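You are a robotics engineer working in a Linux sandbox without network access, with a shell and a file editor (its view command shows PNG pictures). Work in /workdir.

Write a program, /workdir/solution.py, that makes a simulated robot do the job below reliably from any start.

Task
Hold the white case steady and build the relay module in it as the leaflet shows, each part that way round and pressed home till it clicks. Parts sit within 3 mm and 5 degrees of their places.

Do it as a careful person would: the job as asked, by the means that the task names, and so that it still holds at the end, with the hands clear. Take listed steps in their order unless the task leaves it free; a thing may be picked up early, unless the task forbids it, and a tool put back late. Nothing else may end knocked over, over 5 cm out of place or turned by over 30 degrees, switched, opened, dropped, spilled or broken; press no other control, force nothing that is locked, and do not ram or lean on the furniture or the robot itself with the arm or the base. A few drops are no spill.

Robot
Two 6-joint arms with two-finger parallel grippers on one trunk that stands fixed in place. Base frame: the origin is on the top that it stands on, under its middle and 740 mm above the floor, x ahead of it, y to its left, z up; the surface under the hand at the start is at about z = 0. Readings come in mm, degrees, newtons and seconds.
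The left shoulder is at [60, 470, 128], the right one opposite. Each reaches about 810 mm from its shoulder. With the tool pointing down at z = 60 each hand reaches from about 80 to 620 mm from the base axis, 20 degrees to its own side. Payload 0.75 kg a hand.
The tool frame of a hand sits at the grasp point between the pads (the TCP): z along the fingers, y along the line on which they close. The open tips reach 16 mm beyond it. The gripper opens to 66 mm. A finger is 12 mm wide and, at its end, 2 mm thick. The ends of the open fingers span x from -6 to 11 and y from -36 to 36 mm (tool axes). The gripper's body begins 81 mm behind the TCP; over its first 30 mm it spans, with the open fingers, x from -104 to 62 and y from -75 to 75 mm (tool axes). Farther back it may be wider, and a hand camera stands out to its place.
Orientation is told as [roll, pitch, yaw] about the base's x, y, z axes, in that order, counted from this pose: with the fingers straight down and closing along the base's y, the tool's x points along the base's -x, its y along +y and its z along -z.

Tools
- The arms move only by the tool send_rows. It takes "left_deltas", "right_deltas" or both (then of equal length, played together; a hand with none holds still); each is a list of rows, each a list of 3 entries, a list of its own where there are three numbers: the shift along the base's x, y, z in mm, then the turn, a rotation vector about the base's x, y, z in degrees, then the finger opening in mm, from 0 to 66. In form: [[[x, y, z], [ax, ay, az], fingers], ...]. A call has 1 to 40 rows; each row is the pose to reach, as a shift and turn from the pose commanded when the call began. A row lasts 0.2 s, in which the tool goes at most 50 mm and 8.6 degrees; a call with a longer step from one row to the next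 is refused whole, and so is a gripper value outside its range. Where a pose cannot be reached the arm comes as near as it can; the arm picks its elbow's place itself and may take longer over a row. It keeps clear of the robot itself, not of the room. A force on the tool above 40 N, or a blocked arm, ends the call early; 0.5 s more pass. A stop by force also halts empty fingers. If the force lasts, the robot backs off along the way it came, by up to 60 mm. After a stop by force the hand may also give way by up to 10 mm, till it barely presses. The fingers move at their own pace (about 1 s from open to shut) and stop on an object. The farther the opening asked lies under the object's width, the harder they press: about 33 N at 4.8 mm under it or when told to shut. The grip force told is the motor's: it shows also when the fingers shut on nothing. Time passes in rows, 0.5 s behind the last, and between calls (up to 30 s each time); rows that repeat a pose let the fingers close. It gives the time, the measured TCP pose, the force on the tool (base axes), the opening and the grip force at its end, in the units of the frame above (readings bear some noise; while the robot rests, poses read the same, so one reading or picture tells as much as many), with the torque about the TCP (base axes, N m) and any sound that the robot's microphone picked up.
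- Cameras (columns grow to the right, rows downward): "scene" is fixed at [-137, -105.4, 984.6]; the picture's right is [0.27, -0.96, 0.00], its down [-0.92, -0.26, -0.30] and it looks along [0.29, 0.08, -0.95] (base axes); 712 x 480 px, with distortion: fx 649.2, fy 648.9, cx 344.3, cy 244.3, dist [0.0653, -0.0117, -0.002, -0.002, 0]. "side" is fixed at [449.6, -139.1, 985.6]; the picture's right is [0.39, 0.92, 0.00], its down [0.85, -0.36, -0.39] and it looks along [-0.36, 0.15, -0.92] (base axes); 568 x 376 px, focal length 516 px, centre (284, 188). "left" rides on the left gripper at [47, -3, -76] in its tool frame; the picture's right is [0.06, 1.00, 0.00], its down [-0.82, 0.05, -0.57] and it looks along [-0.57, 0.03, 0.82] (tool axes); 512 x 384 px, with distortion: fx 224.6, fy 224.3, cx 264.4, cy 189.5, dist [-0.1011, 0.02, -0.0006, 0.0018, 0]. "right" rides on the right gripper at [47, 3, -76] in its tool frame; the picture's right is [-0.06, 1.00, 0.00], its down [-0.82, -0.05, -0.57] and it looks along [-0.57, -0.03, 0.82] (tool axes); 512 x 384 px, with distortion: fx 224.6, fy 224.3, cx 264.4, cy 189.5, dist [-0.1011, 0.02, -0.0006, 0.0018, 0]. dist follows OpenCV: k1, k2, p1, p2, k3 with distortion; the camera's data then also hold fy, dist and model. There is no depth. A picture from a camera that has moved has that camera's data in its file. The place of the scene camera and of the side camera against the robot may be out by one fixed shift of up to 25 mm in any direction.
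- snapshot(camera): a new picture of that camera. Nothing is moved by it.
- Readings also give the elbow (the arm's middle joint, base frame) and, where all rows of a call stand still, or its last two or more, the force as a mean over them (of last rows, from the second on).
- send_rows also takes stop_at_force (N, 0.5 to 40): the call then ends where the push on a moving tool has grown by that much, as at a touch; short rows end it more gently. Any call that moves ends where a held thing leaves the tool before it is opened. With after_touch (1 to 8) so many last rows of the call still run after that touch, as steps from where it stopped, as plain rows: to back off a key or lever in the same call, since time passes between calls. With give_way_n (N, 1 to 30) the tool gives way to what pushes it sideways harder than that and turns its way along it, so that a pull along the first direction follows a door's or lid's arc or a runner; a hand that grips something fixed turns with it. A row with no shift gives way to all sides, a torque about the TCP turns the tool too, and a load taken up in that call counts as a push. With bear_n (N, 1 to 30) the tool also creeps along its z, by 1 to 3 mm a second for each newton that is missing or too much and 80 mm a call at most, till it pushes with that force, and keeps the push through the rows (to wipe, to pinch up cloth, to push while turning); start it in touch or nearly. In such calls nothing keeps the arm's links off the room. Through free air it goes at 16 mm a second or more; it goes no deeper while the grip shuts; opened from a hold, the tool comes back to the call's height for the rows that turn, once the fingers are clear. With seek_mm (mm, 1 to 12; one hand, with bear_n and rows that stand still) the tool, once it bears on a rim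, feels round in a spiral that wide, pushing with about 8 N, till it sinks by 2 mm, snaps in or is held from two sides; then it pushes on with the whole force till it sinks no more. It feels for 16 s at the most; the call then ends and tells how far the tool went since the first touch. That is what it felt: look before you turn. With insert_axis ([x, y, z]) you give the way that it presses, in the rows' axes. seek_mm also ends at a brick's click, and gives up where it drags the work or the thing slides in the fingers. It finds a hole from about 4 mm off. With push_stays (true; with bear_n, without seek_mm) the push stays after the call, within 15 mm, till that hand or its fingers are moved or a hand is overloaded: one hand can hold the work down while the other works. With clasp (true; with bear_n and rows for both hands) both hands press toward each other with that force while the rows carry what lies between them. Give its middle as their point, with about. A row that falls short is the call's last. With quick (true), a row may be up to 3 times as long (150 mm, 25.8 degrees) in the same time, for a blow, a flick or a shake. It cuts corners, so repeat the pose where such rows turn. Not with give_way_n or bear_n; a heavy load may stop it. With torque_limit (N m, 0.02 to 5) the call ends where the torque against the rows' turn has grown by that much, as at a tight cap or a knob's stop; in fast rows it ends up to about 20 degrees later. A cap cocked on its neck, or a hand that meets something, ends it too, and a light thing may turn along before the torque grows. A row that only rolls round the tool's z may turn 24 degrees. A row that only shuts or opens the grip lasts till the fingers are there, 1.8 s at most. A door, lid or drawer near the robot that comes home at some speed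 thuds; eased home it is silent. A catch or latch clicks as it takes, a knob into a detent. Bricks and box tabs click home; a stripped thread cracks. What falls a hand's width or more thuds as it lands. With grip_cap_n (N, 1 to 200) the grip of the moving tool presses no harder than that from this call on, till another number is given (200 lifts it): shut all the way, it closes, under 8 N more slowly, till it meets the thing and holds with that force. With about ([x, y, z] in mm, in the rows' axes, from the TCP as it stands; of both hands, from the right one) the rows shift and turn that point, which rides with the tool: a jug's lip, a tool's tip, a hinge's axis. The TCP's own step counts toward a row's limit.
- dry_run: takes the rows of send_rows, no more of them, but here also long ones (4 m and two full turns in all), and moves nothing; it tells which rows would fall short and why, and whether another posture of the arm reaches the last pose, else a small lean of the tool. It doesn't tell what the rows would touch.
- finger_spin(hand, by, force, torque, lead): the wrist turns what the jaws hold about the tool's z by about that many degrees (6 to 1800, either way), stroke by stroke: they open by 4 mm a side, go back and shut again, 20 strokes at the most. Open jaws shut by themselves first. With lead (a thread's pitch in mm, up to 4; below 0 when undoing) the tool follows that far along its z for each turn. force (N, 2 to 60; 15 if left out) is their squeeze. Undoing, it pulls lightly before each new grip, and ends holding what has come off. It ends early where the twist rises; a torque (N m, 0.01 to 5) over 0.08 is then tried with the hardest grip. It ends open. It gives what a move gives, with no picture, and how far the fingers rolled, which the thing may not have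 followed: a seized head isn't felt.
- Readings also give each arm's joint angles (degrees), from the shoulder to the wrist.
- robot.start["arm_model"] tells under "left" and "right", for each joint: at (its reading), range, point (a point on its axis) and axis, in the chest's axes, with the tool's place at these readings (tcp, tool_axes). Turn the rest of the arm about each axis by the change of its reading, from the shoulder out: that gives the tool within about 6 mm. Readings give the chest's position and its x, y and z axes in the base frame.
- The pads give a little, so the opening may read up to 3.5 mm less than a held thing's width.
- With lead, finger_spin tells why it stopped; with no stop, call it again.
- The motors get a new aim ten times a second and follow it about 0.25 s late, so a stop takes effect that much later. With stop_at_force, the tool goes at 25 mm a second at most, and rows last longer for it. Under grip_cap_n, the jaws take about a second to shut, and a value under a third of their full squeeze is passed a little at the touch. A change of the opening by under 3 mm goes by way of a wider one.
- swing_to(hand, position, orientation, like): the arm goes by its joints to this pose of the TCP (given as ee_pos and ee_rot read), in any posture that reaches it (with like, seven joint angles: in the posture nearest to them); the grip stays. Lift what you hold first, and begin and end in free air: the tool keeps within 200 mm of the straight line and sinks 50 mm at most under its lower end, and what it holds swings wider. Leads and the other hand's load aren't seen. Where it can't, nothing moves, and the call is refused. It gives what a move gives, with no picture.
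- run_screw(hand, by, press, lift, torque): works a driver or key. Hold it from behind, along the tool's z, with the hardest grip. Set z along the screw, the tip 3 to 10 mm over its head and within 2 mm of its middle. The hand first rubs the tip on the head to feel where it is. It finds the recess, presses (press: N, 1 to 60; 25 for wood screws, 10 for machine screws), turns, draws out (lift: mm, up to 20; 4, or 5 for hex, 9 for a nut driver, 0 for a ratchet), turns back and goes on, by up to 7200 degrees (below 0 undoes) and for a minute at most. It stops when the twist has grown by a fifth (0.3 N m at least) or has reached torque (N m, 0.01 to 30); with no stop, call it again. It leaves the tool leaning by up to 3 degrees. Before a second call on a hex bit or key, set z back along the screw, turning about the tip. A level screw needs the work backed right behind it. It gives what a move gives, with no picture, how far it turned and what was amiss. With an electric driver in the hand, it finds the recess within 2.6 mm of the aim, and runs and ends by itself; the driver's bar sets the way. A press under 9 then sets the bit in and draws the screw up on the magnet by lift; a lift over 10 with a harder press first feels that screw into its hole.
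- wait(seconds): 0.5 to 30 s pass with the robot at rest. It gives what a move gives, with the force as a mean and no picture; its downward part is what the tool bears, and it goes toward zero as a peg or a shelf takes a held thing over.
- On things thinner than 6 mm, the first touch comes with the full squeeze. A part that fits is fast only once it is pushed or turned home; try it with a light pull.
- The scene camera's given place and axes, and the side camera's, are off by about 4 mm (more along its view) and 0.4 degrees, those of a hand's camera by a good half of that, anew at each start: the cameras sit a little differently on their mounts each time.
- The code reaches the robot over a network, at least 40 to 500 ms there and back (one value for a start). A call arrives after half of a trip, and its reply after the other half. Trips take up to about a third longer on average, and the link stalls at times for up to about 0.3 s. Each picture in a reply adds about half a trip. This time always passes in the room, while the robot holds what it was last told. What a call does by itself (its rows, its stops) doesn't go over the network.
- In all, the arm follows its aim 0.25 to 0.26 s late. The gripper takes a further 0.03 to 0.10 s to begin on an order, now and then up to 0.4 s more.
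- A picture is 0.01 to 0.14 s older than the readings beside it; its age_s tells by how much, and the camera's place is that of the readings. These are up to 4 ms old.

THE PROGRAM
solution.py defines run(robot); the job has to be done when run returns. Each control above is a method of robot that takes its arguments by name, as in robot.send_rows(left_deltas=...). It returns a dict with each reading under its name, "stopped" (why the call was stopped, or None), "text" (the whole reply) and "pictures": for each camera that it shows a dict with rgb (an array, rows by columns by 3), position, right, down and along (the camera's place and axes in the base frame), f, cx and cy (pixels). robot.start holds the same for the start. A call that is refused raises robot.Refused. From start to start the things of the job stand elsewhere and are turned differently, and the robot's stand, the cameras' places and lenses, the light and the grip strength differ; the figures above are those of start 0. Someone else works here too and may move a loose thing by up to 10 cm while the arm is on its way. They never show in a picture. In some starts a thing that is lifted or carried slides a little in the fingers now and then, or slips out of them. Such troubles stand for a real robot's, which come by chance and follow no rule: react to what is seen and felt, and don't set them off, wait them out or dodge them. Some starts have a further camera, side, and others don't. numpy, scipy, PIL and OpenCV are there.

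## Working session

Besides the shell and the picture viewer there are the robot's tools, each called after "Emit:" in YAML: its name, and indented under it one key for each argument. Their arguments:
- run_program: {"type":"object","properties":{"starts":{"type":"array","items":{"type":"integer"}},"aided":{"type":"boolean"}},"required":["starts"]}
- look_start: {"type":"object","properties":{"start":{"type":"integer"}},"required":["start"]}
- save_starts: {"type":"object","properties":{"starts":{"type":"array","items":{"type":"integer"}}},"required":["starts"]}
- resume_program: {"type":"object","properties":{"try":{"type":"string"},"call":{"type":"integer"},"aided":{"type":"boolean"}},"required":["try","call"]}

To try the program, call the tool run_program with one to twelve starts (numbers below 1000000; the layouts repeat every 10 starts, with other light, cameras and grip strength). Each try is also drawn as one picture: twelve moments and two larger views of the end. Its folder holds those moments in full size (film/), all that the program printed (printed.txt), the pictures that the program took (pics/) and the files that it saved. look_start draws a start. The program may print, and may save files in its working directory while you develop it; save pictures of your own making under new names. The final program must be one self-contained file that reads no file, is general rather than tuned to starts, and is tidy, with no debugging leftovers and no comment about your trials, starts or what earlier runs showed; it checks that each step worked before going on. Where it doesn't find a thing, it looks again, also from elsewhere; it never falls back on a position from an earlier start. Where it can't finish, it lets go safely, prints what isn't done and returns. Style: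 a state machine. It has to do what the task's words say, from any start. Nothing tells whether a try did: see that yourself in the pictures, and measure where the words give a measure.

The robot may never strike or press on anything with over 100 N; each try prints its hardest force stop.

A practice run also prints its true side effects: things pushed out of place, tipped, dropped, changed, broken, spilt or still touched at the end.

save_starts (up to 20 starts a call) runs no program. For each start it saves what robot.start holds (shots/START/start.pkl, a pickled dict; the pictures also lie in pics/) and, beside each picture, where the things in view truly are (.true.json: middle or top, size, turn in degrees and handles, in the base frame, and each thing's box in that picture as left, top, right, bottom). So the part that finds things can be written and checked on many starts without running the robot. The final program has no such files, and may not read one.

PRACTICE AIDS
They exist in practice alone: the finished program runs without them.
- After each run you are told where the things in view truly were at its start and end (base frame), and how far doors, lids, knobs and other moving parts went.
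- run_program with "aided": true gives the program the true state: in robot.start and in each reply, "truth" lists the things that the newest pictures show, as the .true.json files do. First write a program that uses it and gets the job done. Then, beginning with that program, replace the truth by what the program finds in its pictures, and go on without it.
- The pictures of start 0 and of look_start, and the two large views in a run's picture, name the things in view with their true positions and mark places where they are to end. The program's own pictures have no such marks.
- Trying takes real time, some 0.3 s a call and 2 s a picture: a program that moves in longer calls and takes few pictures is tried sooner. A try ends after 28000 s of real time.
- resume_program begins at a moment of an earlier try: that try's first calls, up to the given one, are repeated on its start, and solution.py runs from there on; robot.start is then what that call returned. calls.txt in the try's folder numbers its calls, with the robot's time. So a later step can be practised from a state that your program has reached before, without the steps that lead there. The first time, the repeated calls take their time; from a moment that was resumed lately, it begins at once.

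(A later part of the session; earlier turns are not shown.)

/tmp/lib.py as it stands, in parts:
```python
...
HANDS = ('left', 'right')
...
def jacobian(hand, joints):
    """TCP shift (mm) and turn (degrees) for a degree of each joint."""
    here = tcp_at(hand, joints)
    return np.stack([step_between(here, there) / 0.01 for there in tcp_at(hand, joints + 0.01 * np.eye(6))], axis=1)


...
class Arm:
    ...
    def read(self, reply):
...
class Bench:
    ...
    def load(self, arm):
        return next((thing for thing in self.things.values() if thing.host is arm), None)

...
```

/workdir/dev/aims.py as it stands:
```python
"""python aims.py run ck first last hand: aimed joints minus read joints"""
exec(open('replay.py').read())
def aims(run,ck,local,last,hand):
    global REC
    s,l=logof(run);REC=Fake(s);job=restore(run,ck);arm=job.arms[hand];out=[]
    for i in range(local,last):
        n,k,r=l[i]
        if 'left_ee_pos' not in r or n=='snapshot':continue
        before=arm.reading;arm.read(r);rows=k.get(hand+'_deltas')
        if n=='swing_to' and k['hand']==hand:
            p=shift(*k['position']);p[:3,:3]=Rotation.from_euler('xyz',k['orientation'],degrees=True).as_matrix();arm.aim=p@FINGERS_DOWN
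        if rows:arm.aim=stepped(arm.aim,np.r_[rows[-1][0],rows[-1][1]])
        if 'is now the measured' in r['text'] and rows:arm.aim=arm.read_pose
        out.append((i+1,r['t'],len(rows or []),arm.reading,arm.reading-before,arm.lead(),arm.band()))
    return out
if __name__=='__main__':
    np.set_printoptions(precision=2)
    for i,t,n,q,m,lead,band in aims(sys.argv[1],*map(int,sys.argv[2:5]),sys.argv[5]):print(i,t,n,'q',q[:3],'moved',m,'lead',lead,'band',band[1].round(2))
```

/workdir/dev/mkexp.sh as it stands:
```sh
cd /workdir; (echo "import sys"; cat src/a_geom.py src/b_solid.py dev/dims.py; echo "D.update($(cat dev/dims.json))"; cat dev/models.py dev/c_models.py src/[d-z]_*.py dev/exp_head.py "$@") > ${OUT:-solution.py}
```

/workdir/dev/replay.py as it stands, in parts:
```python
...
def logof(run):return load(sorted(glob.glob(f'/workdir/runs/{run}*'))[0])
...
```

```bash
cd /workdir; for s in 8 16 22; do echo == $s; grep -v "^   see\|^   rate\|^>\|offset" runs/035_start$s/trace.txt | cut -c1-330 | head -42; done
```

```text
== 8
CK 8 (8) FIND board 7s
 chart [ 0.   0.2  0.3  0.3  1.1  3.2 -0.7  0.1  0.3 -0.2  2.2 -0.3] [  0.8 -14.6   1. ] [('tray', 230, -250, -87), ('case', 168, -5, -90), ('board', 56, 297, -71), ('hood', 186, 270, -103), ('leaflet', 480, 8, -79), ('plug 1', 70, -178, -127), ('plug 2', -16, -127, -60), ('plug 3', -6, -291, 74), ('plug 4', 10, -223, 77)]
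CK 26 (26) CHOOSE board 59s
  plan 12 take 14 board y90p-30 hold 14 y0p28 x 101
CK 26 (26) HOLD board 59s
CK 37 (37) PICK board 75s
CK 50 (50) ALIGN board 109s
CK 64 (64) PRESS board 136s
  ! 66 ['heard: snap']
CK 67 (67) RELEASE board 143s
CK 71 (71) CHOOSE board 150s
  plan 0 take 3 plug 1 y90p-12 hold 9 y180p28 x -101
CK 71 (71) MAKE_ROOM front plug 1 154s
 chart [ 0.2  0.3  0.3  0.2  0.9  3.2 -0.2  0.   0.1 -0.5  2.6 -0.3] [  0.3 -14.8   1.3] [('tray', 229, -250, -87), ('case', 169, -27, -90), ('hood', 187, 270, -103), ('leaflet', 480, 7, -79), ('plug 1', 70, -178, -127), ('plug 2', -17, -127, -60), ('plug 3', -5, -292, 75), ('plug 4', 10, -223, 77)]
CK 92 (92) CHOOSE front plug 1 192s
  plan 10 take 15 plug 1 y90p-0 hold 13 y0p-50 x -100
CK 92 (92) HOLD front plug 1 192s
CK 104 (104) PICK front plug 1 209s
CK 113 (113) BRACE front plug 1 227s
CK 114 (114) ALIGN front plug 1 231s
CK 130 (130) PRESS front plug 1 259s
  ! 137 ['heard: snap']
CK 141 (141) RELEASE front plug 1 277s
CK 145 (145) CHOOSE front plug 1 282s
  plan 13 take 16 plug 2 y90p-0 hold 13 y0p-50 x -100
CK 145 (145) HOLD front plug 2 282s
CK 145 (145) PICK front plug 2 282s
CK 154 (154) BRACE front plug 2 299s
CK 155 (155) ALIGN front plug 2 302s
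CK 167 (167) PRESS front plug 2 319s
PRESS: the case is not where it was
CK 175 (175) RECOVER front plug 2 330s
  ! 178 ['heard: pop']
  ! 179 ['stopped in row 1 (left hand): the held thing left the tool; the commanded pose is now the measured one']
RECOVER: the right arm was held up: stopped in row 1 (left hand): the held thing left the tool; the commanded pose is now the measured one
CK 179 (179) RECOVER front plug 2 337s
CK 190 (190) CHOOSE front plug 2 349s
  plan 16 take 16 plug 2 y90p10 hold 16 y0p-40 x -98
CK 190 (190) HOLD front plug 2 349s
HOLD: the case is not where it was
CK 192 (192) RECOVER front plug 2 353s
CK 197 (197) CHOOSE front plug 2 356s
== 16
CK 8 (8) FIND board 7s
 chart [-0.5 -0.   0.4 -1.3  2.9 -2.2  0.4  0.3  0.1  1.  -0.8 -2.5] [-2.4 12.4 -4.6] [('tray', 237, -235, -88), ('case', 185, 29, -67), ('board', -20, 226, -110), ('hood', 192, 257, -121), ('leaflet', 442, -11, -97), ('plug 1', -45, -247, 82), ('plug 2', 6, -302, 89), ('plug 3', 40, -228, -57), ('plug 4', 86, -128, -89)]
CK 22 (22) CHOOSE board 52s
  plan 12 take 14 board y90p-30 hold 14 y0p28 x 101
CK 22 (22) HOLD board 52s
CK 32 (32) PICK board 63s
CK 46 (46) ALIGN board 95s
CK 59 (59) PRESS board 124s
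  ! 61 ['heard: snap']
CK 62 (62) RELEASE board 133s
CK 66 (66) CHOOSE board 140s
  plan 0 take 4 plug 1 y90p-12 hold 5 y180p28 x -101
CK 66 (66) MAKE_ROOM front plug 1 146s
 chart [-0.9 -0.   0.5 -0.8  3.2 -2.3  0.4  0.2  0.3  1.  -1.2 -2.5] [-3.2 13.5 -3.7] [('tray', 238, -233, -88), ('case', 197, 12, -57), ('hood', 191, 260, -120), ('leaflet', 442, -9, -97), ('plug 1', -45, -245, 82), ('plug 2', 5, -300, 89), ('plug 3', 40, -227, -57), ('plug 4', 85, -126, -89)]
CK 87 (87) CHOOSE front plug 1 192s
  plan 15 take 15 plug 1 y90p-12 hold 16 y0p-45 x -99
CK 87 (87) HOLD front plug 1 192s
CK 97 (97) PICK front plug 1 208s
CK 106 (106) BRACE front plug 1 228s
CK 107 (107) ALIGN front plug 1 231s
CK 115 (115) PRESS front plug 1 251s
PRESS: the case is not where it was
CK 123 (123) RECOVER front plug 1 262s
  ! 130 ['stopped in row 7 (right hand): the held thing left the tool; the commanded pose is now the measured one']
RECOVER: the right arm was held up: stopped in row 7 (right hand): the held thing left the tool; the commanded pose is now the measured one
CK 130 (130) RECOVER front plug 1 275s
CK 134 (134) CHOOSE front plug 1 280s
  plan 15 take 15 plug 1 y90p-12 hold 16 y0p-45 x -99
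CK 134 (134) FIND front plug 1 280s
FIND: the plug 1 is nowhere to be seen
CK 182 (182) RECOVER front plug 1 360s
CK 187 (187) CHOOSE front plug 1 362s
  plan 15 take 15 plug 1 y90p-12 hold 16 y0p-45 x -99
CK 187 (187) FINISH front plug 1 362s
 chart [-1.2 -0.1  0.4 -0.5  3.3 -2.4  0.4  0.3  0.1  1.  -1.  -2.3] [-2.9 13.2 -3.1] [('tray', 238, -233, -88), ('case', 195, 14, -56), ('hood', 190, 260, -120), ('leaflet', 443, -8, -97), ('plug 2', 6, -301, 89), ('plug 3', 41, -227, -57), ('plug 4', 86, -126, -89)]
Not done: front plug 1, front plug 2, back plug 1, back plug 2
real 365s cpu 61s
== 22
CK 8 (8) FIND board 7s
 chart [-0.3 -0.4  0.4  0.8  2.1  1.2 -0.  -0.2  0.7  0.8  1.7 -3. ] [-11.3  11.   -2.7] [('tray', 246, -288, -125), ('case', 177, 21, -56), ('board', 47, 277, -118), ('hood', 165, -20, -55), ('leaflet', 463, 108, -106), ('plug 1', 28, -155, -124), ('plug 2', 61, -216, 98), ('plug 3', 97, -156, -124), ('plug 4', 52, -278, 53)]
CK 44 (44) CHOOSE board 77s
CHOOSE: there is no room to put the board in
CK 44 (44) RECOVER board 77s
CK 49 (49) CHOOSE board 82s
CHOOSE: there is no room to put the board in
CK 49 (49) RECOVER board 82s
CK 53 (53) CHOOSE board 85s
CHOOSE: there is no room to put the board in
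CK 53 (53) RECOVER board 85s
CK 57 (57) CHOOSE board 88s
CK 57 (57) FINISH board 88s
 chart [-0.3 -0.4  0.4  0.8  2.1  1.2 -0.  -0.2  0.7  0.8  1.7 -3. ] [-11.3  11.   -2.7] [('tray', 246, -288, -125), ('case', 177, 21, -56), ('board', 47, 277, -118), ('hood', 165, -20, -55), ('leaflet', 463, 108, -106), ('plug 1', 28, -155, -124), ('plug 2', 61, -216, 98), ('plug 3', 97, -156, -124), ('plug 4', 52, -278, 53)]
Not done: board, front plug 1, front plug 2, back plug 1, back plug 2
real 93s cpu 27s
```

```bash
cd /workdir/dev; OUT=/tmp/lib.py sh mkexp.sh dev/e11.py; cat > q.py <<'EOF'
exec(open('aims.py').read().split("if __name__")[0])
np.set_printoptions(precision=2)
for run,ck,last in(('035_start8',113,141),('035_start16',106,124)):
  s,l=logof(run)
  for hand in HANDS:
    print(run,hand)
    for i,t,n,q,m,lead,band in aims(run,ck,ck,last,hand):
        r=l[i-1][2]
        if i<last-11 and i>ck+1:continue
        W=np.r_[np.array(r[hand+'_contact_force'])/1000*180/np.pi,r[hand+'_wrist_torque']]
        print(i,'lead',lead,'tau',-jacobian(hand,q).T@W,'F',r[hand+'_contact_force'],r[hand+'_wrist_torque'])
import json
print([t for t in json.load(open(glob.glob('/workdir/shots/8/pics/*scene*.true.json')[0]))['things'] if 'case' in t['name']])
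EOF
python3 q.py
```

```text
035_start8 left
114 lead [-0.32  2.06  1.37 -1.48  2.06 -0.67] tau [-1.3  10.26  9.97 -1.3   4.61 -0.36] F [-0.9, -9.1, 22.1] [-0.63, 0.44, 0.05]
131 lead [-0.4   2.31  1.22 -1.39  1.65 -0.67] tau [-1.18 10.51 10.16 -1.31  4.5  -0.33] F [-0.8, -9.1, 23.0] [-0.47, 0.33, 0.13]
133 lead [ 0.88  2.31  1.26 -2.12  1.22 -1.29] tau [ 2.7  11.93  9.54 -1.82  3.17 -0.43] F [6.0, -0.5, 28.2] [-0.25, 0.26, 0.36]
135 lead [ 1.9   2.36  1.29 -1.91  0.65 -1.73] tau [ 4.89  9.68  8.97 -2.17  1.68 -0.5 ] F [11.1, -1.8, 21.6] [-0.31, 0.07, 0.68]
137 lead [ 2.84  2.32  1.39 -1.71  0.2  -2.67] tau [ 7.57  9.36  9.39 -2.71  0.68 -0.63] F [17.1, -1.2, 19.8] [-0.53, 0.02, 0.93]
139 lead [ 0.12 -0.62 -0.28 -0.56 -0.36 -0.29] tau [ 0.23 -0.12 -0.57 -0.19 -0.11 -0.24] F [-0.4, 1.5, 0.1] [-0.05, 0.12, 0.22]
035_start8 right
114 lead [ 0.01 -1.58 -0.52 -0.2   0.21  0.16] tau [-0.   -1.08 -0.18 -0.02  0.58 -0.01] F [0.0, 2.4, -4.5] [0.16, 0.01, -0.02]
131 lead [-0.57 -0.93 -0.6  -0.13 -0.09 -0.27] tau [-0.94 -3.06 -4.53 -0.33 -1.97  0.02] F [-2.9, -10.8, -4.7] [0.28, 0.0, 0.02]
133 lead [-1.64 -0.51 -0.11 -1.84 -0.04  0.01] tau [-4.71  3.33  3.   -1.94  0.66 -0.12] F [-9.2, 5.6, 6.5] [-0.31, 0.19, -0.11]
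135 lead [-2.79 -0.38 -0.53 -2.67 -0.   -0.36] tau [-7.15  1.48 -0.18 -2.99 -0.73 -0.14] F [-15.0, -2.5, 3.7] [0.05, 0.32, -0.12]
137 lead [-3.68 -0.41 -0.58 -3.52 -0.26  0.01] tau [-10.02   2.23  -0.8   -4.04  -1.42   0.03] F [-21.0, -5.9, 5.8] [0.16, 0.43, 0.05]
139 lead [-0.17 -1.66 -0.08 -0.04  0.16 -0.14] tau [-0.67  2.18  4.38 -0.11  2.21  0.01] F [0.1, 12.5, 2.7] [-0.31, -0.06, 0.0]
035_start16 left
107 lead [ 0.32  1.92  1.09  0.65 -1.19  1.55] tau [ 1.57  8.3   7.25  1.24 -2.95  0.42] F [5.2, -3.3, 20.9] [-0.12, -0.56, -0.18]
113 lead [ 0.3   1.95  1.07  0.46 -1.19  1.56] tau [ 1.25  7.73  6.64  1.12 -2.66  0.39] F [4.0, -2.8, 19.9] [0.01, -0.56, -0.08]
114 lead [ 0.28  1.94  1.06  0.45 -1.2   1.55] tau [ 1.08  8.27  6.83  1.11 -2.71  0.39] F [3.2, -2.3, 22.0] [0.2, -0.59, 0.02]
116 lead [ 0.28  1.95  1.06  0.36 -1.18  1.55] tau [ 1.52  7.88  6.7   1.05 -2.79  0.31] F [4.6, -2.6, 20.2] [-0.05, -0.51, -0.04]
118 lead [ 1.59  1.92  0.68  0.28 -1.55  0.02] tau [ 4.4   8.13  4.95  0.35 -4.03  0.04] F [10.5, 3.1, 23.7] [0.36, -0.26, 0.29]
120 lead [ 2.3   1.83  0.54  0.01 -1.94 -0.79] tau [ 6.44  7.02  3.56 -0.12 -5.23 -0.19] F [14.2, 5.1, 20.4] [0.0, -0.76, 0.84]
122 lead [ 2.8   1.78  0.22  0.19 -2.15 -1.16] tau [ 8.06  7.72  2.33 -0.38 -5.92 -0.21] F [18.1, 10.3, 24.3] [0.12, -0.55, 0.74]
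124 lead [ 2.79  1.77  0.2   0.38 -2.15 -1.17] tau [ 7.38  7.86  2.87 -0.28 -5.61 -0.19] F [16.6, 9.0, 24.2] [0.09, -0.52, 0.69]
035_start16 right
107 lead [ 0.28 -1.2  -0.67 -0.38  0.07  0.61] tau [-0.27 -1.26 -1.13 -0.07  0.31 -0.02] F [-1.7, 0.5, -6.3] [0.19, 0.01, -0.06]
113 lead [ 0.26 -1.71 -0.6  -0.14 -0.1   0.11] tau [ 0.51 -2.79 -3.11 -0.17 -1.02  0.03] F [0.4, -5.4, -5.1] [0.15, 0.06, 0.07]
114 lead [-0.07 -0.74 -0.5   0.1   0.04  0.03] tau [-0.26  0.15 -0.6  -0.09 -0.62  0.03] F [-0.9, -2.1, 1.2] [-0.24, -0.03, -0.02]
116 lead [-0.33 -0.21 -0.71 -0.3  -0.14 -0.05] tau [-0.83  0.14 -3.39 -0.49 -2.26  0.05] F [-3.5, -12.7, 2.3] [0.18, -0.03, 0.08]
118 lead [-1.15 -0.28 -0.65 -1.42 -0.47  0.19] tau [-2.4   1.77 -1.95 -1.08 -1.88 -0.02] F [-6.6, -10.6, 5.6] [0.06, 0.16, 0.01]
120 lead [-1.48 -0.35 -0.75 -1.84 -0.4   0.4 ] tau [-3.93  0.48 -2.27 -1.78 -1.7  -0.06] F [-9.7, -8.2, 3.1] [-0.19, 0.29, -0.07]
122 lead [-2.01 -0.4  -0.94 -1.91 -0.5   0.69] tau [-5.22 -0.42 -3.86 -2.29 -2.45  0.12] F [-12.8, -11.4, 2.2] [-0.31, 0.4, 0.1]
124 lead [-1.97 -0.42 -0.92 -1.89 -0.51  0.7 ] tau [-5.24  1.01 -3.5  -2.15 -2.59  0.19] F [-13.0, -13.5, 5.1] [-0.11, 0.36, 0.21]
[{'name': 'white module case', 'centre': [174.0, -5.0, 7.0], 'size': [204.0, 92.0, 14.0], 'yaw': -90.0, 'tilt': 0, 'foot_top_z': [0.0, 14.0], 'box': [267, 278, 393, 339]}]
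```

```bash
cd /workdir; ls; wc -l src/*.py; ls dev
```

```text
dev
old
pics
runs
shots
solution.py
src
start0
v
    77 src/a_geom.py
   107 src/b_solid.py
   198 src/d_view.py
   138 src/d_wsearch.py
   234 src/e_kin.py
   238 src/f_arm.py
   161 src/g_things.py
   106 src/g_world.py
   288 src/h_job.py
   187 src/i_plan.py
   204 src/j_work.py
   215 src/k_job.py
  2153 total
aimfit.py
aims.py
c_models.py
dimfit.py
dims.json
dims.py
e1.py
e10.py
e11.py
e2.py
e3.py
e4.py
e5.py
e6.py
e7.py
e8.py
e9.py
e_arm_old.py
ed.py
exp_head.py
fit_fingers.py
ikdata.py
ikfit.py
ikfit2.py
items.py
jerr.py
jl.py
kin0.py
lag.py
ld.py
leads.py
lib0.py
mkexp.sh
models.py
mont.py
p.py
plan_lib.py
plan_test.py
plot.py
probe_fit.py
pt.py
q.py
replay.py
search_test.py
sh.py
st2.py
stats.py
t.py
vz.py
```

```bash
cd /workdir; cat src/f_arm.py src/e_kin.py
```

```text
# ----------------------------------------------------------------------------
# Moving: each joint sticks until its aim is beyond a band round where it stands.
# ----------------------------------------------------------------------------

USUAL_DROOP = np.array([0, -0.5, 0.2, 0, 0, 0])
STIFFNESS = np.array([0.75, 4.6, 3.96, 0.18, 0.65, 0.18])  # N m a degree


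class Trouble(Exception):
    """A step did not go as it should."""


class Arm:
    """One arm. Its joints and pose are what it reads, put right by the joints' offsets; its aim is as sent."""

    def __init__(self, hand, link):
        self.hand, self.link = hand, link
        self.opening, self.offsets, self.droop = OPEN, np.zeros(6), USUAL_DROOP
        self.given_mount = self.mount = None
        self.read(link.reply)
        self.aim, self.adrift = self.read_pose, True

    @property
    def joints(self):
        return self.reading + self.offsets

    @property
    def pose(self):
        return tcp_at(self.hand, self.joints)

    def read(self, reply):
        pose = shift(*reply[self.hand + '_ee_pos'])
        pose[:3, :3] = Rotation.from_euler('xyz', reply[self.hand + '_ee_rot'], degrees=True).as_matrix()
        self.reading = np.delete(np.array(reply[self.hand + '_joint angles'], float), 2)
        self.read_pose = pose @ FINGERS_DOWN
        rates, error = jacobian(self.hand, self.reading), step_between(tcp_at(self.hand, self.reading), self.read_pose)
        self.reading += np.linalg.solve(rates.T @ rates + 2 * np.eye(6), rates.T @ error)
        self.gap = reply[self.hand + '_opening']
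        self.force = np.array(reply.get(self.hand + '_mean force', reply[self.hand + '_contact_force']))

    def solve(self, pose):
        return joints_for(self.hand, pose, self.reading)

    def band(self):
        """Half the friction band of each joint; the shoulder's grows with the arm's reach."""
        _, fore, wrist, _ = links(self.hand, self.joints)
        reach = sum(norm((frame[:3, 3] - shoulder(self.hand))[:2]) for frame in (fore, wrist)) / 600
        return np.array([0.12, 0.42 + 0.5 * reach, 0.34, 0.12, 0.12, 0.1])

    def lead(self):
        """How far each joint's aim is ahead of it."""
        aimed = self.solve(self.aim)
        return self.droop.copy() if aimed is None else wrapped(aimed - self.reading)

    def play(self, poses, opening=None, free=True, heading=None, **options):
        """Sends the aim through poses, one a row."""
        if opening is not None:
            self.opening = float(np.clip(opening, 0, OPEN))
        before = self.reading
        reply = self.link.send({self: poses}, **options)
        if 'out of reach' in reply['text']:
            self.aim, self.adrift = tcp_at(self.hand, self.reading + self.droop), True
        elif free and not reply['stopped']:
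            lead, band, moved = self.lead(), self.band(), self.reading - before
            sliding = np.sign(moved if heading is None else heading) * (np.abs(moved) > 0.25)
            self.droop = np.where(sliding, lead - sliding * band, np.clip(self.droop, lead - band, lead + band))
        return reply

    def grip(self, opening, **options):
        return self.play([self.aim], opening, free=False, **options)

    def aim_at(self, aim, speed=8.0, rest=0, **options):
        """Takes the aim to a pose in short, even rows."""
        step = step_between(self.aim, aim)
        count = min(int(np.ceil(max(norm(step[:3]) / speed, norm(step[3:]) / 3, 1))), 36)
        rows = [stepped(self.aim, step * k / count) for k in range(1, count + 1)]
        return self.play(rows + [aim] * rest, **options)

    def aim_for(self, goal, slack=0.0):
        """The aim that just draws the arm to the goal.

        Wrist joints that are within slack degrees stay, and the stiffer joints make up for them.
        """
        wanted = self.solve(goal)
        if wanted is None:
            raise Trouble(f'the {self.hand} arm cannot reach its goal')
        error = wrapped(wanted - self.joints)
        stays = (np.abs(error) < slack) & (np.arange(6) >= 3)
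        if stays.any():
            rates = jacobian(self.hand, self.joints)[:3]
            error[:3] += np.linalg.solve(rates[:, :3], rates[:, stays] @ error[stays])
        pull = np.clip(error / [0.02, 0.1, 0.04, 0.1, 0.1, 0.1], -1, 1)
        lead = np.where(stays, self.lead(), error + self.droop + pull * self.band())
        return tcp_at(self.hand, self.reading + lead)

    def relax(self):
        """Takes any push off the hand."""
        aim = self.aim_for(self.pose)
        if norm(step_between(self.aim, aim)) > 1:
            self.aim_at(aim, free=False)

    def bend(self, joints, force, spot):
        """How far the joints give under a force at a spot."""
        lever = spot - tcp_at(self.hand, joints)[:3, 3]
        return jacobian(self.hand, joints).T @ np.r_[np.degrees(force), np.cross(lever, force)] / 1000 / STIFFNESS

    def aim_to_push(self, goal, force):
        """The aim that draws the arm to the goal and there makes its pads push with a force."""
        joints = self.line(goal)[-1]
        onward = np.linalg.solve(jacobian(self.hand, joints), np.r_[unit(force), 0, 0, 0])
        leads = self.droop + self.band() * np.clip(onward / 0.03, -1, 1) + self.bend(joints, force, (goal @ PAD)[:3, 3])
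        return tcp_at(self.hand, joints - self.offsets + leads)

    def aim_to_bear(self, joints, force, spot):
        """The aim that keeps the arm in a posture while a force acts on what it holds."""
        return tcp_at(self.hand, joints - self.offsets + self.droop - self.bend(joints, force, spot))

    def settle(self, goal, tolerance=0.5, axis=(0, 0, 1), tries=5):
        """Brings the arm to a goal nearby; it may be farther off along the axis than across it."""
        for _ in range(tries):
            error = step_between(self.pose, goal)
            along = error[:3] @ axis
            if max(norm(error[:3] - along * np.array(axis)), abs(along) / 2.5, norm(error[3:]) / 2.5) < tolerance:
                return True
            self.check(self.aim_at(self.aim_for(goal, slack=0.5), rest=1))
        return False

    def check(self, reply):
        if reply['stopped'] or 'out of reach' in reply['text']:
            raise Trouble(f'the {self.hand} arm was held up: {reply["stopped"] or "out of reach"}')
        return reply

    def line(self, goal):
        """Postures along a straight way of the TCP."""
        step = step_between(self.pose, goal)
        count = int(max(norm(step[:3]) / 3, norm(step[3:]), 1)) + 1
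        path = [self.joints]
        for share in np.arange(1, count + 1) / count:
            path.append(joints_for(self.hand, stepped(self.pose, step * share), path[-1]))
            if path[-1] is None:
                raise Trouble(f'the {self.hand} arm cannot reach its goal')

    def swing(self, joints):
        """Goes to a posture nearby by the joints; this also makes the aim known exactly."""
        aimed = joints - self.offsets + USUAL_DROOP
        pose = tcp_at(self.hand, aimed)
        angles = Rotation.from_matrix((pose @ FINGERS_DOWN)[:3, :3]).as_euler('xyz', degrees=True)
        reply = self.link.call('swing_to', hand=self.hand, position=pose[:3, 3].tolist(), orientation=angles.tolist(),
                               like=np.insert(aimed, 2, 0).tolist())
        self.adrift = 'is now the measured' in reply['text']
        self.aim, self.droop = self.read_pose if self.adrift else pose, USUAL_DROOP
        self.check(reply)

    def travel(self, path, opening=None):
        """Runs along a path; where the wrist lies straight, poses do not tell its posture, so there it swings."""
        straight = np.abs(path[:, 4]) < 10
        straight[0] |= self.adrift
        while straight.any() and not straight[straight.argmax():].all():
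            first = straight.argmax()
            last = first + straight[first:].argmin()
            if first > 1:
                self.follow(path[:first], opening)
            self.swing(path[last])
            path, straight = np.r_[[self.joints], path[last:]], np.r_[False, straight[last:]]
        self.follow(path, opening)

    def follow(self, path, opening=None, speed=30.0, **options):
        """Runs along closely spaced postures, easing in and out."""
        heading = np.gradient(path, axis=0)
        pulls = np.clip(heading / (0.05 * np.abs(heading).max() + 1e-9), -1, 1)
        aims = tcp_at(self.hand, path - self.offsets + self.droop + self.band() * pulls)
        ending = np.trunc(pulls[-8:].mean(axis=0) * 1.1)
        steps = [step_between(a, b) for a, b in zip([self.aim, *aims], aims)]
        cost = np.cumsum([max(norm(s[:3]) / speed, norm(s[3:]) / 6.0, 1e-6) for s in steps])
        rows, done = [], 0.0
        while done < cost[-1] - 1e-6:
            done = min(done + min(1.0, 0.4 + 0.6 * done, 0.2 + 0.5 * (cost[-1] - done)), cost[-1])
            k = min(np.searchsorted(cost, done), len(aims) - 1)
            before = cost[k - 1] if k else 0.0
            rows.append(stepped(aims[k - 1] if k else self.aim, steps[k] * (done - before) / (cost[k] - before)))
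        while len(rows) > 40:
            self.check(self.play(rows[:40], opening, free=False))
            rows = rows[40:]
        return self.check(self.play(rows, opening, heading=ending, **options))

    def slide(self, goal, opening=None, speed=14.0, **options):
        return self.follow(self.line(goal), opening, speed, **options)

    def rise(self, height):
        """Goes straight up, as far as the arm reaches."""
        for share in (1, 0.7, 0.4) if height > 5 else ():
            goal = shift(z=share * height) @ self.pose
            if reachable(self.hand, goal, self.joints) is not None:
                return self.slide(goal)


class Link:
    """The robot's controls, keeping both arms' readings up to date."""

    def __init__(self, robot):
        self.robot, self.reply = robot, robot.start
        self.arms = {hand: Arm(hand, self) for hand in HANDS}
        self.fixed_cameras = [camera for camera in ('scene', 'side') if camera in robot.start['pictures']]
        self.clicks = self.pops = 0

    def send(self, aims, **options):
        """Sends the aims of one arm or both through poses, one a row."""
        for arm, poses in aims.items():
            steps = [step_between(arm.aim, pose) for pose in poses]
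            options[arm.hand + '_deltas'] = [[s[:3].tolist(), s[3:].tolist(), arm.opening] for s in steps]
        reply = self.call('send_rows', **options)
        for arm, poses in aims.items():
            arm.aim = poses[-1]
            if 'is now the measured' in reply['text']:
                arm.aim, arm.droop, arm.adrift = arm.read_pose, USUAL_DROOP, True
        return reply

    def ramp(self, aims, speed=5.0, rest=1):
        """Takes the aims of both arms to poses nearby, in step."""
        steps = {arm: step_between(arm.aim, aim) for arm, aim in aims.items()}
        count = int(np.clip(max(max(norm(s[:3]) / speed, norm(s[3:]) / 3) for s in steps.values()) + 1, 1, 36))
        shares = np.minimum(np.arange(1, count + rest + 1) / count, 1)
        return self.send({arm: [stepped(arm.aim, step * share) for share in shares] for arm, step in steps.items()})

    def call(self, control, **arguments):
        try:
            reply = getattr(self.robot, control)(**arguments)
        except self.robot.Refused as refusal:
            raise Trouble(f'{control} was refused: {refusal}')
        if 'left_ee_pos' in reply:
            self.reply = reply
            for arm in self.arms.values():
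                arm.read(reply)
        heard = str(reply.get('heard'))
        self.clicks += heard.count('snap') + heard.count('click')
        self.pops += heard.count('pop')
        return reply
# ----------------------------------------------------------------------------
# Arms: kinematics, the room they take, and ways round obstacles.
# ----------------------------------------------------------------------------

HANDS = ('left', 'right')
FINGERS_DOWN = np.diag([-1.0, 1.0, -1.0, 1.0])
UPPER_ARM, FOREARM, WRIST_TO_TCP = np.array([59.55, 0.0, 300.0]), 300.0, 199.7
JOINT_LOW = np.array([-170.0, -60.0, 12.0, -150.0, -100.0, -172.0])
JOINT_HIGH = np.array([170.0, 68.0, 172.0, 150.0, 123.0, 172.0])
OPEN = 66.0
PAD = shift(3, 0, 10)


def mirror(hand):
    return 1.0 if hand == 'right' else -1.0


def shoulder(hand):
    return np.array([60.0, -470.0 * mirror(hand), 128.0])


def hinge(axis, angles):
    """Turns about a coordinate axis, for any array of angles."""
    angles = np.radians(angles)
    poses = np.zeros(np.shape(angles) + (4, 4)) + np.eye(4)
    i, j = (axis + 1) % 3, (axis + 2) % 3
    poses[..., i, i] = poses[..., j, j] = np.cos(angles)
    poses[..., j, i], poses[..., i, j] = np.sin(angles), -np.sin(angles)
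    return poses


def links(hand, joints):
    """Frames of the upper arm, the forearm, the wrist and the TCP, for one posture or many."""
    sign, angle = mirror(hand), np.asarray(joints, float).T
    upper = shift(*shoulder(hand)) @ hinge(2, sign * angle[0]) @ hinge(1, angle[1])
    fore = upper @ shift(*UPPER_ARM) @ hinge(1, angle[2] - 90) @ hinge(0, sign * angle[3])
    wrist = fore @ shift(FOREARM) @ hinge(1, angle[4])
    return upper, fore, wrist, wrist @ hinge(0, sign * angle[5]) @ shift(WRIST_TO_TCP) @ hinge(1, 90)


def tcp_at(hand, joints):
    return links(hand, joints)[3]


def joints_for(hand, pose, near=np.zeros(6)):
    """Joint angles for a TCP pose, elbow up, the forearm rolled as in near; None if too far."""
    sign = mirror(hand)
    wrist = pose[:3, 3] - WRIST_TO_TCP * pose[:3, 2] - shoulder(hand)
    upper, reach = norm(UPPER_ARM), norm(wrist)
    if not 20 < reach < upper + FOREARM - 0.1:
        return None
    offset = np.arctan2(UPPER_ARM[0], UPPER_ARM[2])
    at_shoulder = np.arccos((upper ** 2 + reach ** 2 - FOREARM ** 2) / (2 * upper * reach))
    at_elbow = np.arccos((upper ** 2 + FOREARM ** 2 - reach ** 2) / (2 * upper * FOREARM))
    pan, lean, bend = np.degrees([np.arctan2(wrist[1], wrist[0]),
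                                  np.arctan2(norm(wrist[:2]), wrist[2]) - at_shoulder - offset,
                                  np.pi - at_elbow + offset])
    rest = (inverse(turn(z=pan) @ turn(y=lean + bend - 90)) @ pose @ turn(y=-90))[:3, :3]
    roll, pitch, spin = np.degrees([np.arctan2(rest[1, 0], -rest[2, 0]),
                                    np.arccos(np.clip(rest[0, 0], -1, 1)),
                                    np.arctan2(rest[0, 1], rest[0, 2])])
    joints = np.array([sign * pan, lean, bend, sign * roll, pitch, sign * spin])
    if abs(wrapped(joints[3] - near[3])) > 90:
        joints[3:] = wrapped(joints[3] + 180), -pitch, wrapped(joints[5] + 180)
    return joints


def reachable(hand, pose, near=np.zeros(6)):
    """Joint angles for a pose, if they lie within the joints' working ranges."""
    joints = joints_for(hand, pose, near)
    return joints if joints is not None and ((joints > JOINT_LOW) & (joints < JOINT_HIGH)).all() else None


def postures_for(hand, poses, near=np.zeros(6)):
    """Joint angles for the poses in turn, as far as they can be reached."""
    return list(itertools.takewhile(lambda joints: joints is not None, (reachable(hand, pose, near) for pose in poses)))


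def jacobian(hand, joints):
    """TCP shift (mm) and turn (degrees) for a degree of each joint."""
    here = tcp_at(hand, joints)
    return np.stack([step_between(here, there) / 0.01 for there in tcp_at(hand, joints + 0.01 * np.eye(6))], axis=1)


def pointing(position, yaw=0.0, pitch=0.0, roll=0.0):
    """A TCP pose with the fingers down, then leant in its own axes."""
    return shift(*position) @ turn(z=yaw) @ FINGERS_DOWN @ turn(y=pitch) @ turn(x=roll)


def beads(first, last, count):
    """Balls (x, y, z, radius) in a row."""
    return np.linspace(first, last, count)


def twins(*balls):
    """Balls with their mirror images across y."""
    return np.r_[np.array(balls, float), np.array(balls) * [1, -1, 1, 1]]


UPPER_BALLS = np.r_[beads([0, 0, 100, 28], [0, 0, 260, 28], 5), beads([0, 0, 300, 36], [60, 0, 300, 36], 3)]
FORE_BALLS = np.r_[beads([45, 0, 0, 28], [150, 0, 0, 26], 4), [[186, 0, 0, 33], [258, 0, -14, 32]],
                   twins([229, 23, -3, 31], [262, 9, 10, 22], [298, 11, 3, 24])]
WRIST_BALLS = twins([9, 10, -3, 23], [37, 10, 11, 26], [58, 11, 16, 23], [42, 7, -19, 20])
HAND_BALLS = np.r_[beads([10, -64, -94, 15], [10, 64, -94, 15], 7), beads([-11, -65, -94, 15], [-11, 65, -94, 15], 7),
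                   [[0, 0, -130, 32], [-42, 0, -122, 18], [50, 0, -81, 14], [32, 0, -98, 12]],
                   twins([-78, 7, -121, 14], [-98, 12, -112, 15])]
TIP_BALLS = np.array([[x, y, z, r] for z, y, r, xs in ((14.5, 1.5, 1.5, (-0.3, 6.9)), (10.5, 1.5, 1.5, (-1.5, 7.6)),
                                                       (6, 2, 2, (-2.3, 7.8)), (1, 3, 3, (-2.8, 7.7)),
                                                       (-6, 4.5, 4.5, (-3.5, 7.5)), (-16, 8, 7.5, (-4, 7)))
                      for x in xs])
ROOT_BALLS = np.array([[-6, 14, -33, 12], [9, 14, -33, 12], [-8, 22, -55, 17], [10, 22, -55, 18]], float)


def both_fingers(balls, opening):
    return twins(*balls + [0, opening / 2, 0, 0])


def hand_balls(opening):
    return np.r_[HAND_BALLS, both_fingers(np.r_[TIP_BALLS, ROOT_BALLS], opening)]


def placed(frames, balls):
    """Balls carried into the base frame by one frame or many."""
    centres = balls[:, :3] @ np.swapaxes(frames[..., :3, :3], -1, -2) + frames[..., None, :3, 3]
    return np.concatenate([centres, np.broadcast_to(balls[:, 3:], centres.shape[:-1] + (1,))], axis=-1)


def arm_balls(hand, joints, tool_balls):
    groups = UPPER_BALLS, FORE_BALLS, WRIST_BALLS, tool_balls
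    return np.concatenate([placed(frame, balls) for frame, balls in zip(links(hand, joints), groups)], axis=-2)


POST_BALLS = np.r_[[[0, 0, 14, 50], [0, 0, 36, 49], [0, 0, 74, 40]], beads([-10, 0, 115, 23], [-198, 0, 640, 23], 24)]
BASE_BALLS = np.array([[60 + x, y, z, r] for y in (-470, 470)
                       for x, z, r in ((0, 15, 66), (0, 60, 66), (0, 130, 60), (-140, 30, 70))])
SHOULDER_BALLS = twins([60, 470, 128, 135])
NO_BALLS = np.zeros((0, 4))
BASE_PLATES = [(shift(60, y) @ turn(z=yaw), np.array([-98.0, -41, 0]), np.array([98.0, 41, 12]))
               for y in (-470, 470) for yaw in (0, 45, 90, 135)]
WALL_Y = 605.0
MARGIN, ARM_GAP = 25.0, 8.0
WAYS_OUT = [unit(np.array([0.0, 0, 1]))] + [unit(np.array([np.cos(angle), np.sin(angle), rise]))
                                            for rise in (2.5, 0.9, 0.15) for angle in np.radians(np.arange(0, 360, 45))]


def ball_gaps(balls, others):
    return (np.linalg.norm(balls[..., None, :3] - others[:, :3], axis=-1) - others[:, 3]).min(axis=-1) - balls[..., 3]


def box_gaps(balls, boxes):
    gaps = np.full(balls.shape[:-1], np.inf)
    for pose, low, high in boxes:
        local = (balls[..., :3] - pose[:3, 3]) @ pose[:3, :3]
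        beyond = np.maximum(low - local, local - high)
        gaps = np.minimum(gaps, np.linalg.norm(np.maximum(beyond, 0), axis=-1) + np.minimum(beyond.max(axis=-1), 0))
    return gaps - balls[..., 3]


class Room:
    """What one arm, with what it holds, has to keep clear of."""

    def __init__(self, hand, tool_balls, boxes, balls=NO_BALLS, load_balls=NO_BALLS):
        self.hand, self.tool_balls, self.loaded = hand, np.r_[tool_balls, load_balls], len(load_balls)
        self.boxes, self.balls = BASE_PLATES + boxes, np.r_[POST_BALLS, BASE_BALLS, balls]

    def clearance(self, postures):
        """The least gap in mm for each posture."""
        whole = arm_balls(self.hand, np.atleast_2d(postures), self.tool_balls)
        upper_arm, balls = np.split(whole, [len(UPPER_BALLS)], axis=1)
        gripper = whole[:, -len(self.tool_balls):]
        gaps = np.minimum(np.minimum(ball_gaps(balls, self.balls), box_gaps(balls, self.boxes)),
                          balls[..., 2] - balls[..., 3])
        if self.loaded:
            gaps[:, -self.loaded:] = np.minimum(gaps[:, -self.loaded:], ball_gaps(balls[:, -self.loaded:], SHOULDER_BALLS))
        own = np.linalg.norm(gripper[:, :, None, :3] - upper_arm[:, None, :, :3], axis=-1)
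        own = own - gripper[:, :, None, 3] - upper_arm[:, None, :, 3]
        return np.min([gaps.min(axis=1), (WALL_Y - whole[..., 1] - whole[..., 3]).min(axis=1), own.min(axis=(1, 2))],
                      axis=0)

    def way_out(self, start, margin=MARGIN):
        """Postures that lead from a tight spot to where there is more room, upward where that will do."""
        path, lengths = [start], np.arange(6, 73, 6)
        for _ in range(3):
            here, pose, best = self.clearance(path[-1])[0], tcp_at(self.hand, path[-1]), (1.0, [])
            for way in WAYS_OUT if here < margin - 2 else ():
                leg = postures_for(self.hand, [shift(*way * length) @ pose for length in lengths], path[-1])
                gaps = self.clearance([path[-1], *leg])
                dips = np.maximum.accumulate(np.maximum(min(here, 12) - gaps, 0))
                gains = np.minimum(gaps, margin) - here - 8 * dips - np.r_[0, lengths][:len(gaps)] * (0.16 - 0.14 * way[2])
                best = max(best, (gains.max(), leg[:gains.argmax()]), key=lambda pair: pair[0])
            path += best[1]
        return path

    def route(self, start, goal):
        """Postures from start to goal: out of any tight spot, through free air, and in again."""
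        out, back = self.way_out(start), self.way_out(goal)
        for first, last, margin in ((out, back, MARGIN), ([start], [goal], MARGIN), (out, back, MARGIN / 2)):
            corners = self.crossing(first[-1], last[-1], margin)
            if corners is not None:
                return spaced([*first, *corners, *last[::-1]])
        return None

    def crossing(self, start, goal, margin):
        """Corners of a way from start to goal that keeps the margin, or as much of it as the two ends allow."""
        ends = np.minimum(self.clearance([start, goal]) - 2, margin)
        random = np.random.default_rng(1)

        def raised(joints, height):
            pose = shift(*random.normal(size=2) * height / 4, height) @ tcp_at(self.hand, joints)
            found = reachable(self.hand, pose, joints)
            return joints if found is None or abs(found[5] - joints[5]) > 90 else found

        def is_free(path):
            spots = tcp_at(self.hand, path)[:, :3, 3]
            away = np.linalg.norm(spots[:, None] - spots[[0, -1]], axis=2)
            needed = np.minimum((ends + 0.15 * away).min(axis=1), margin)
            return all((self.clearance(path[k::5]) >= needed[k::5]).all() for k in range(min(5, len(path))))

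        for attempt in range(160):
            heights = random.uniform(0.3, 1, size=2) * min(40 + 15 * attempt, 260)
            corners = [raised(start, heights[0]), raised(goal, heights[1])] if attempt else []
            if attempt > 12 and attempt % 2:
                middle = np.mean(corners, axis=0) + random.normal(size=6) * [15, 10, 10, 8, 15, 50]
                corners.insert(1, np.clip(middle, JOINT_LOW, JOINT_HIGH))
            if is_free(spaced([start, *corners, goal])):
                return corners
        return None


def spaced(corners):
    """Postures at most 1.5 degrees apart along straight lines between the corners."""
    rates = np.array([1, 1, 1, 0.6, 0.6, 0.4]) / 1.5
    return np.concatenate([corners[:1]] + [np.linspace(a, b, int(np.abs((b - a) * rates).max()) + 2)[1:]
                                           for a, b in zip(corners, corners[1:])])
```

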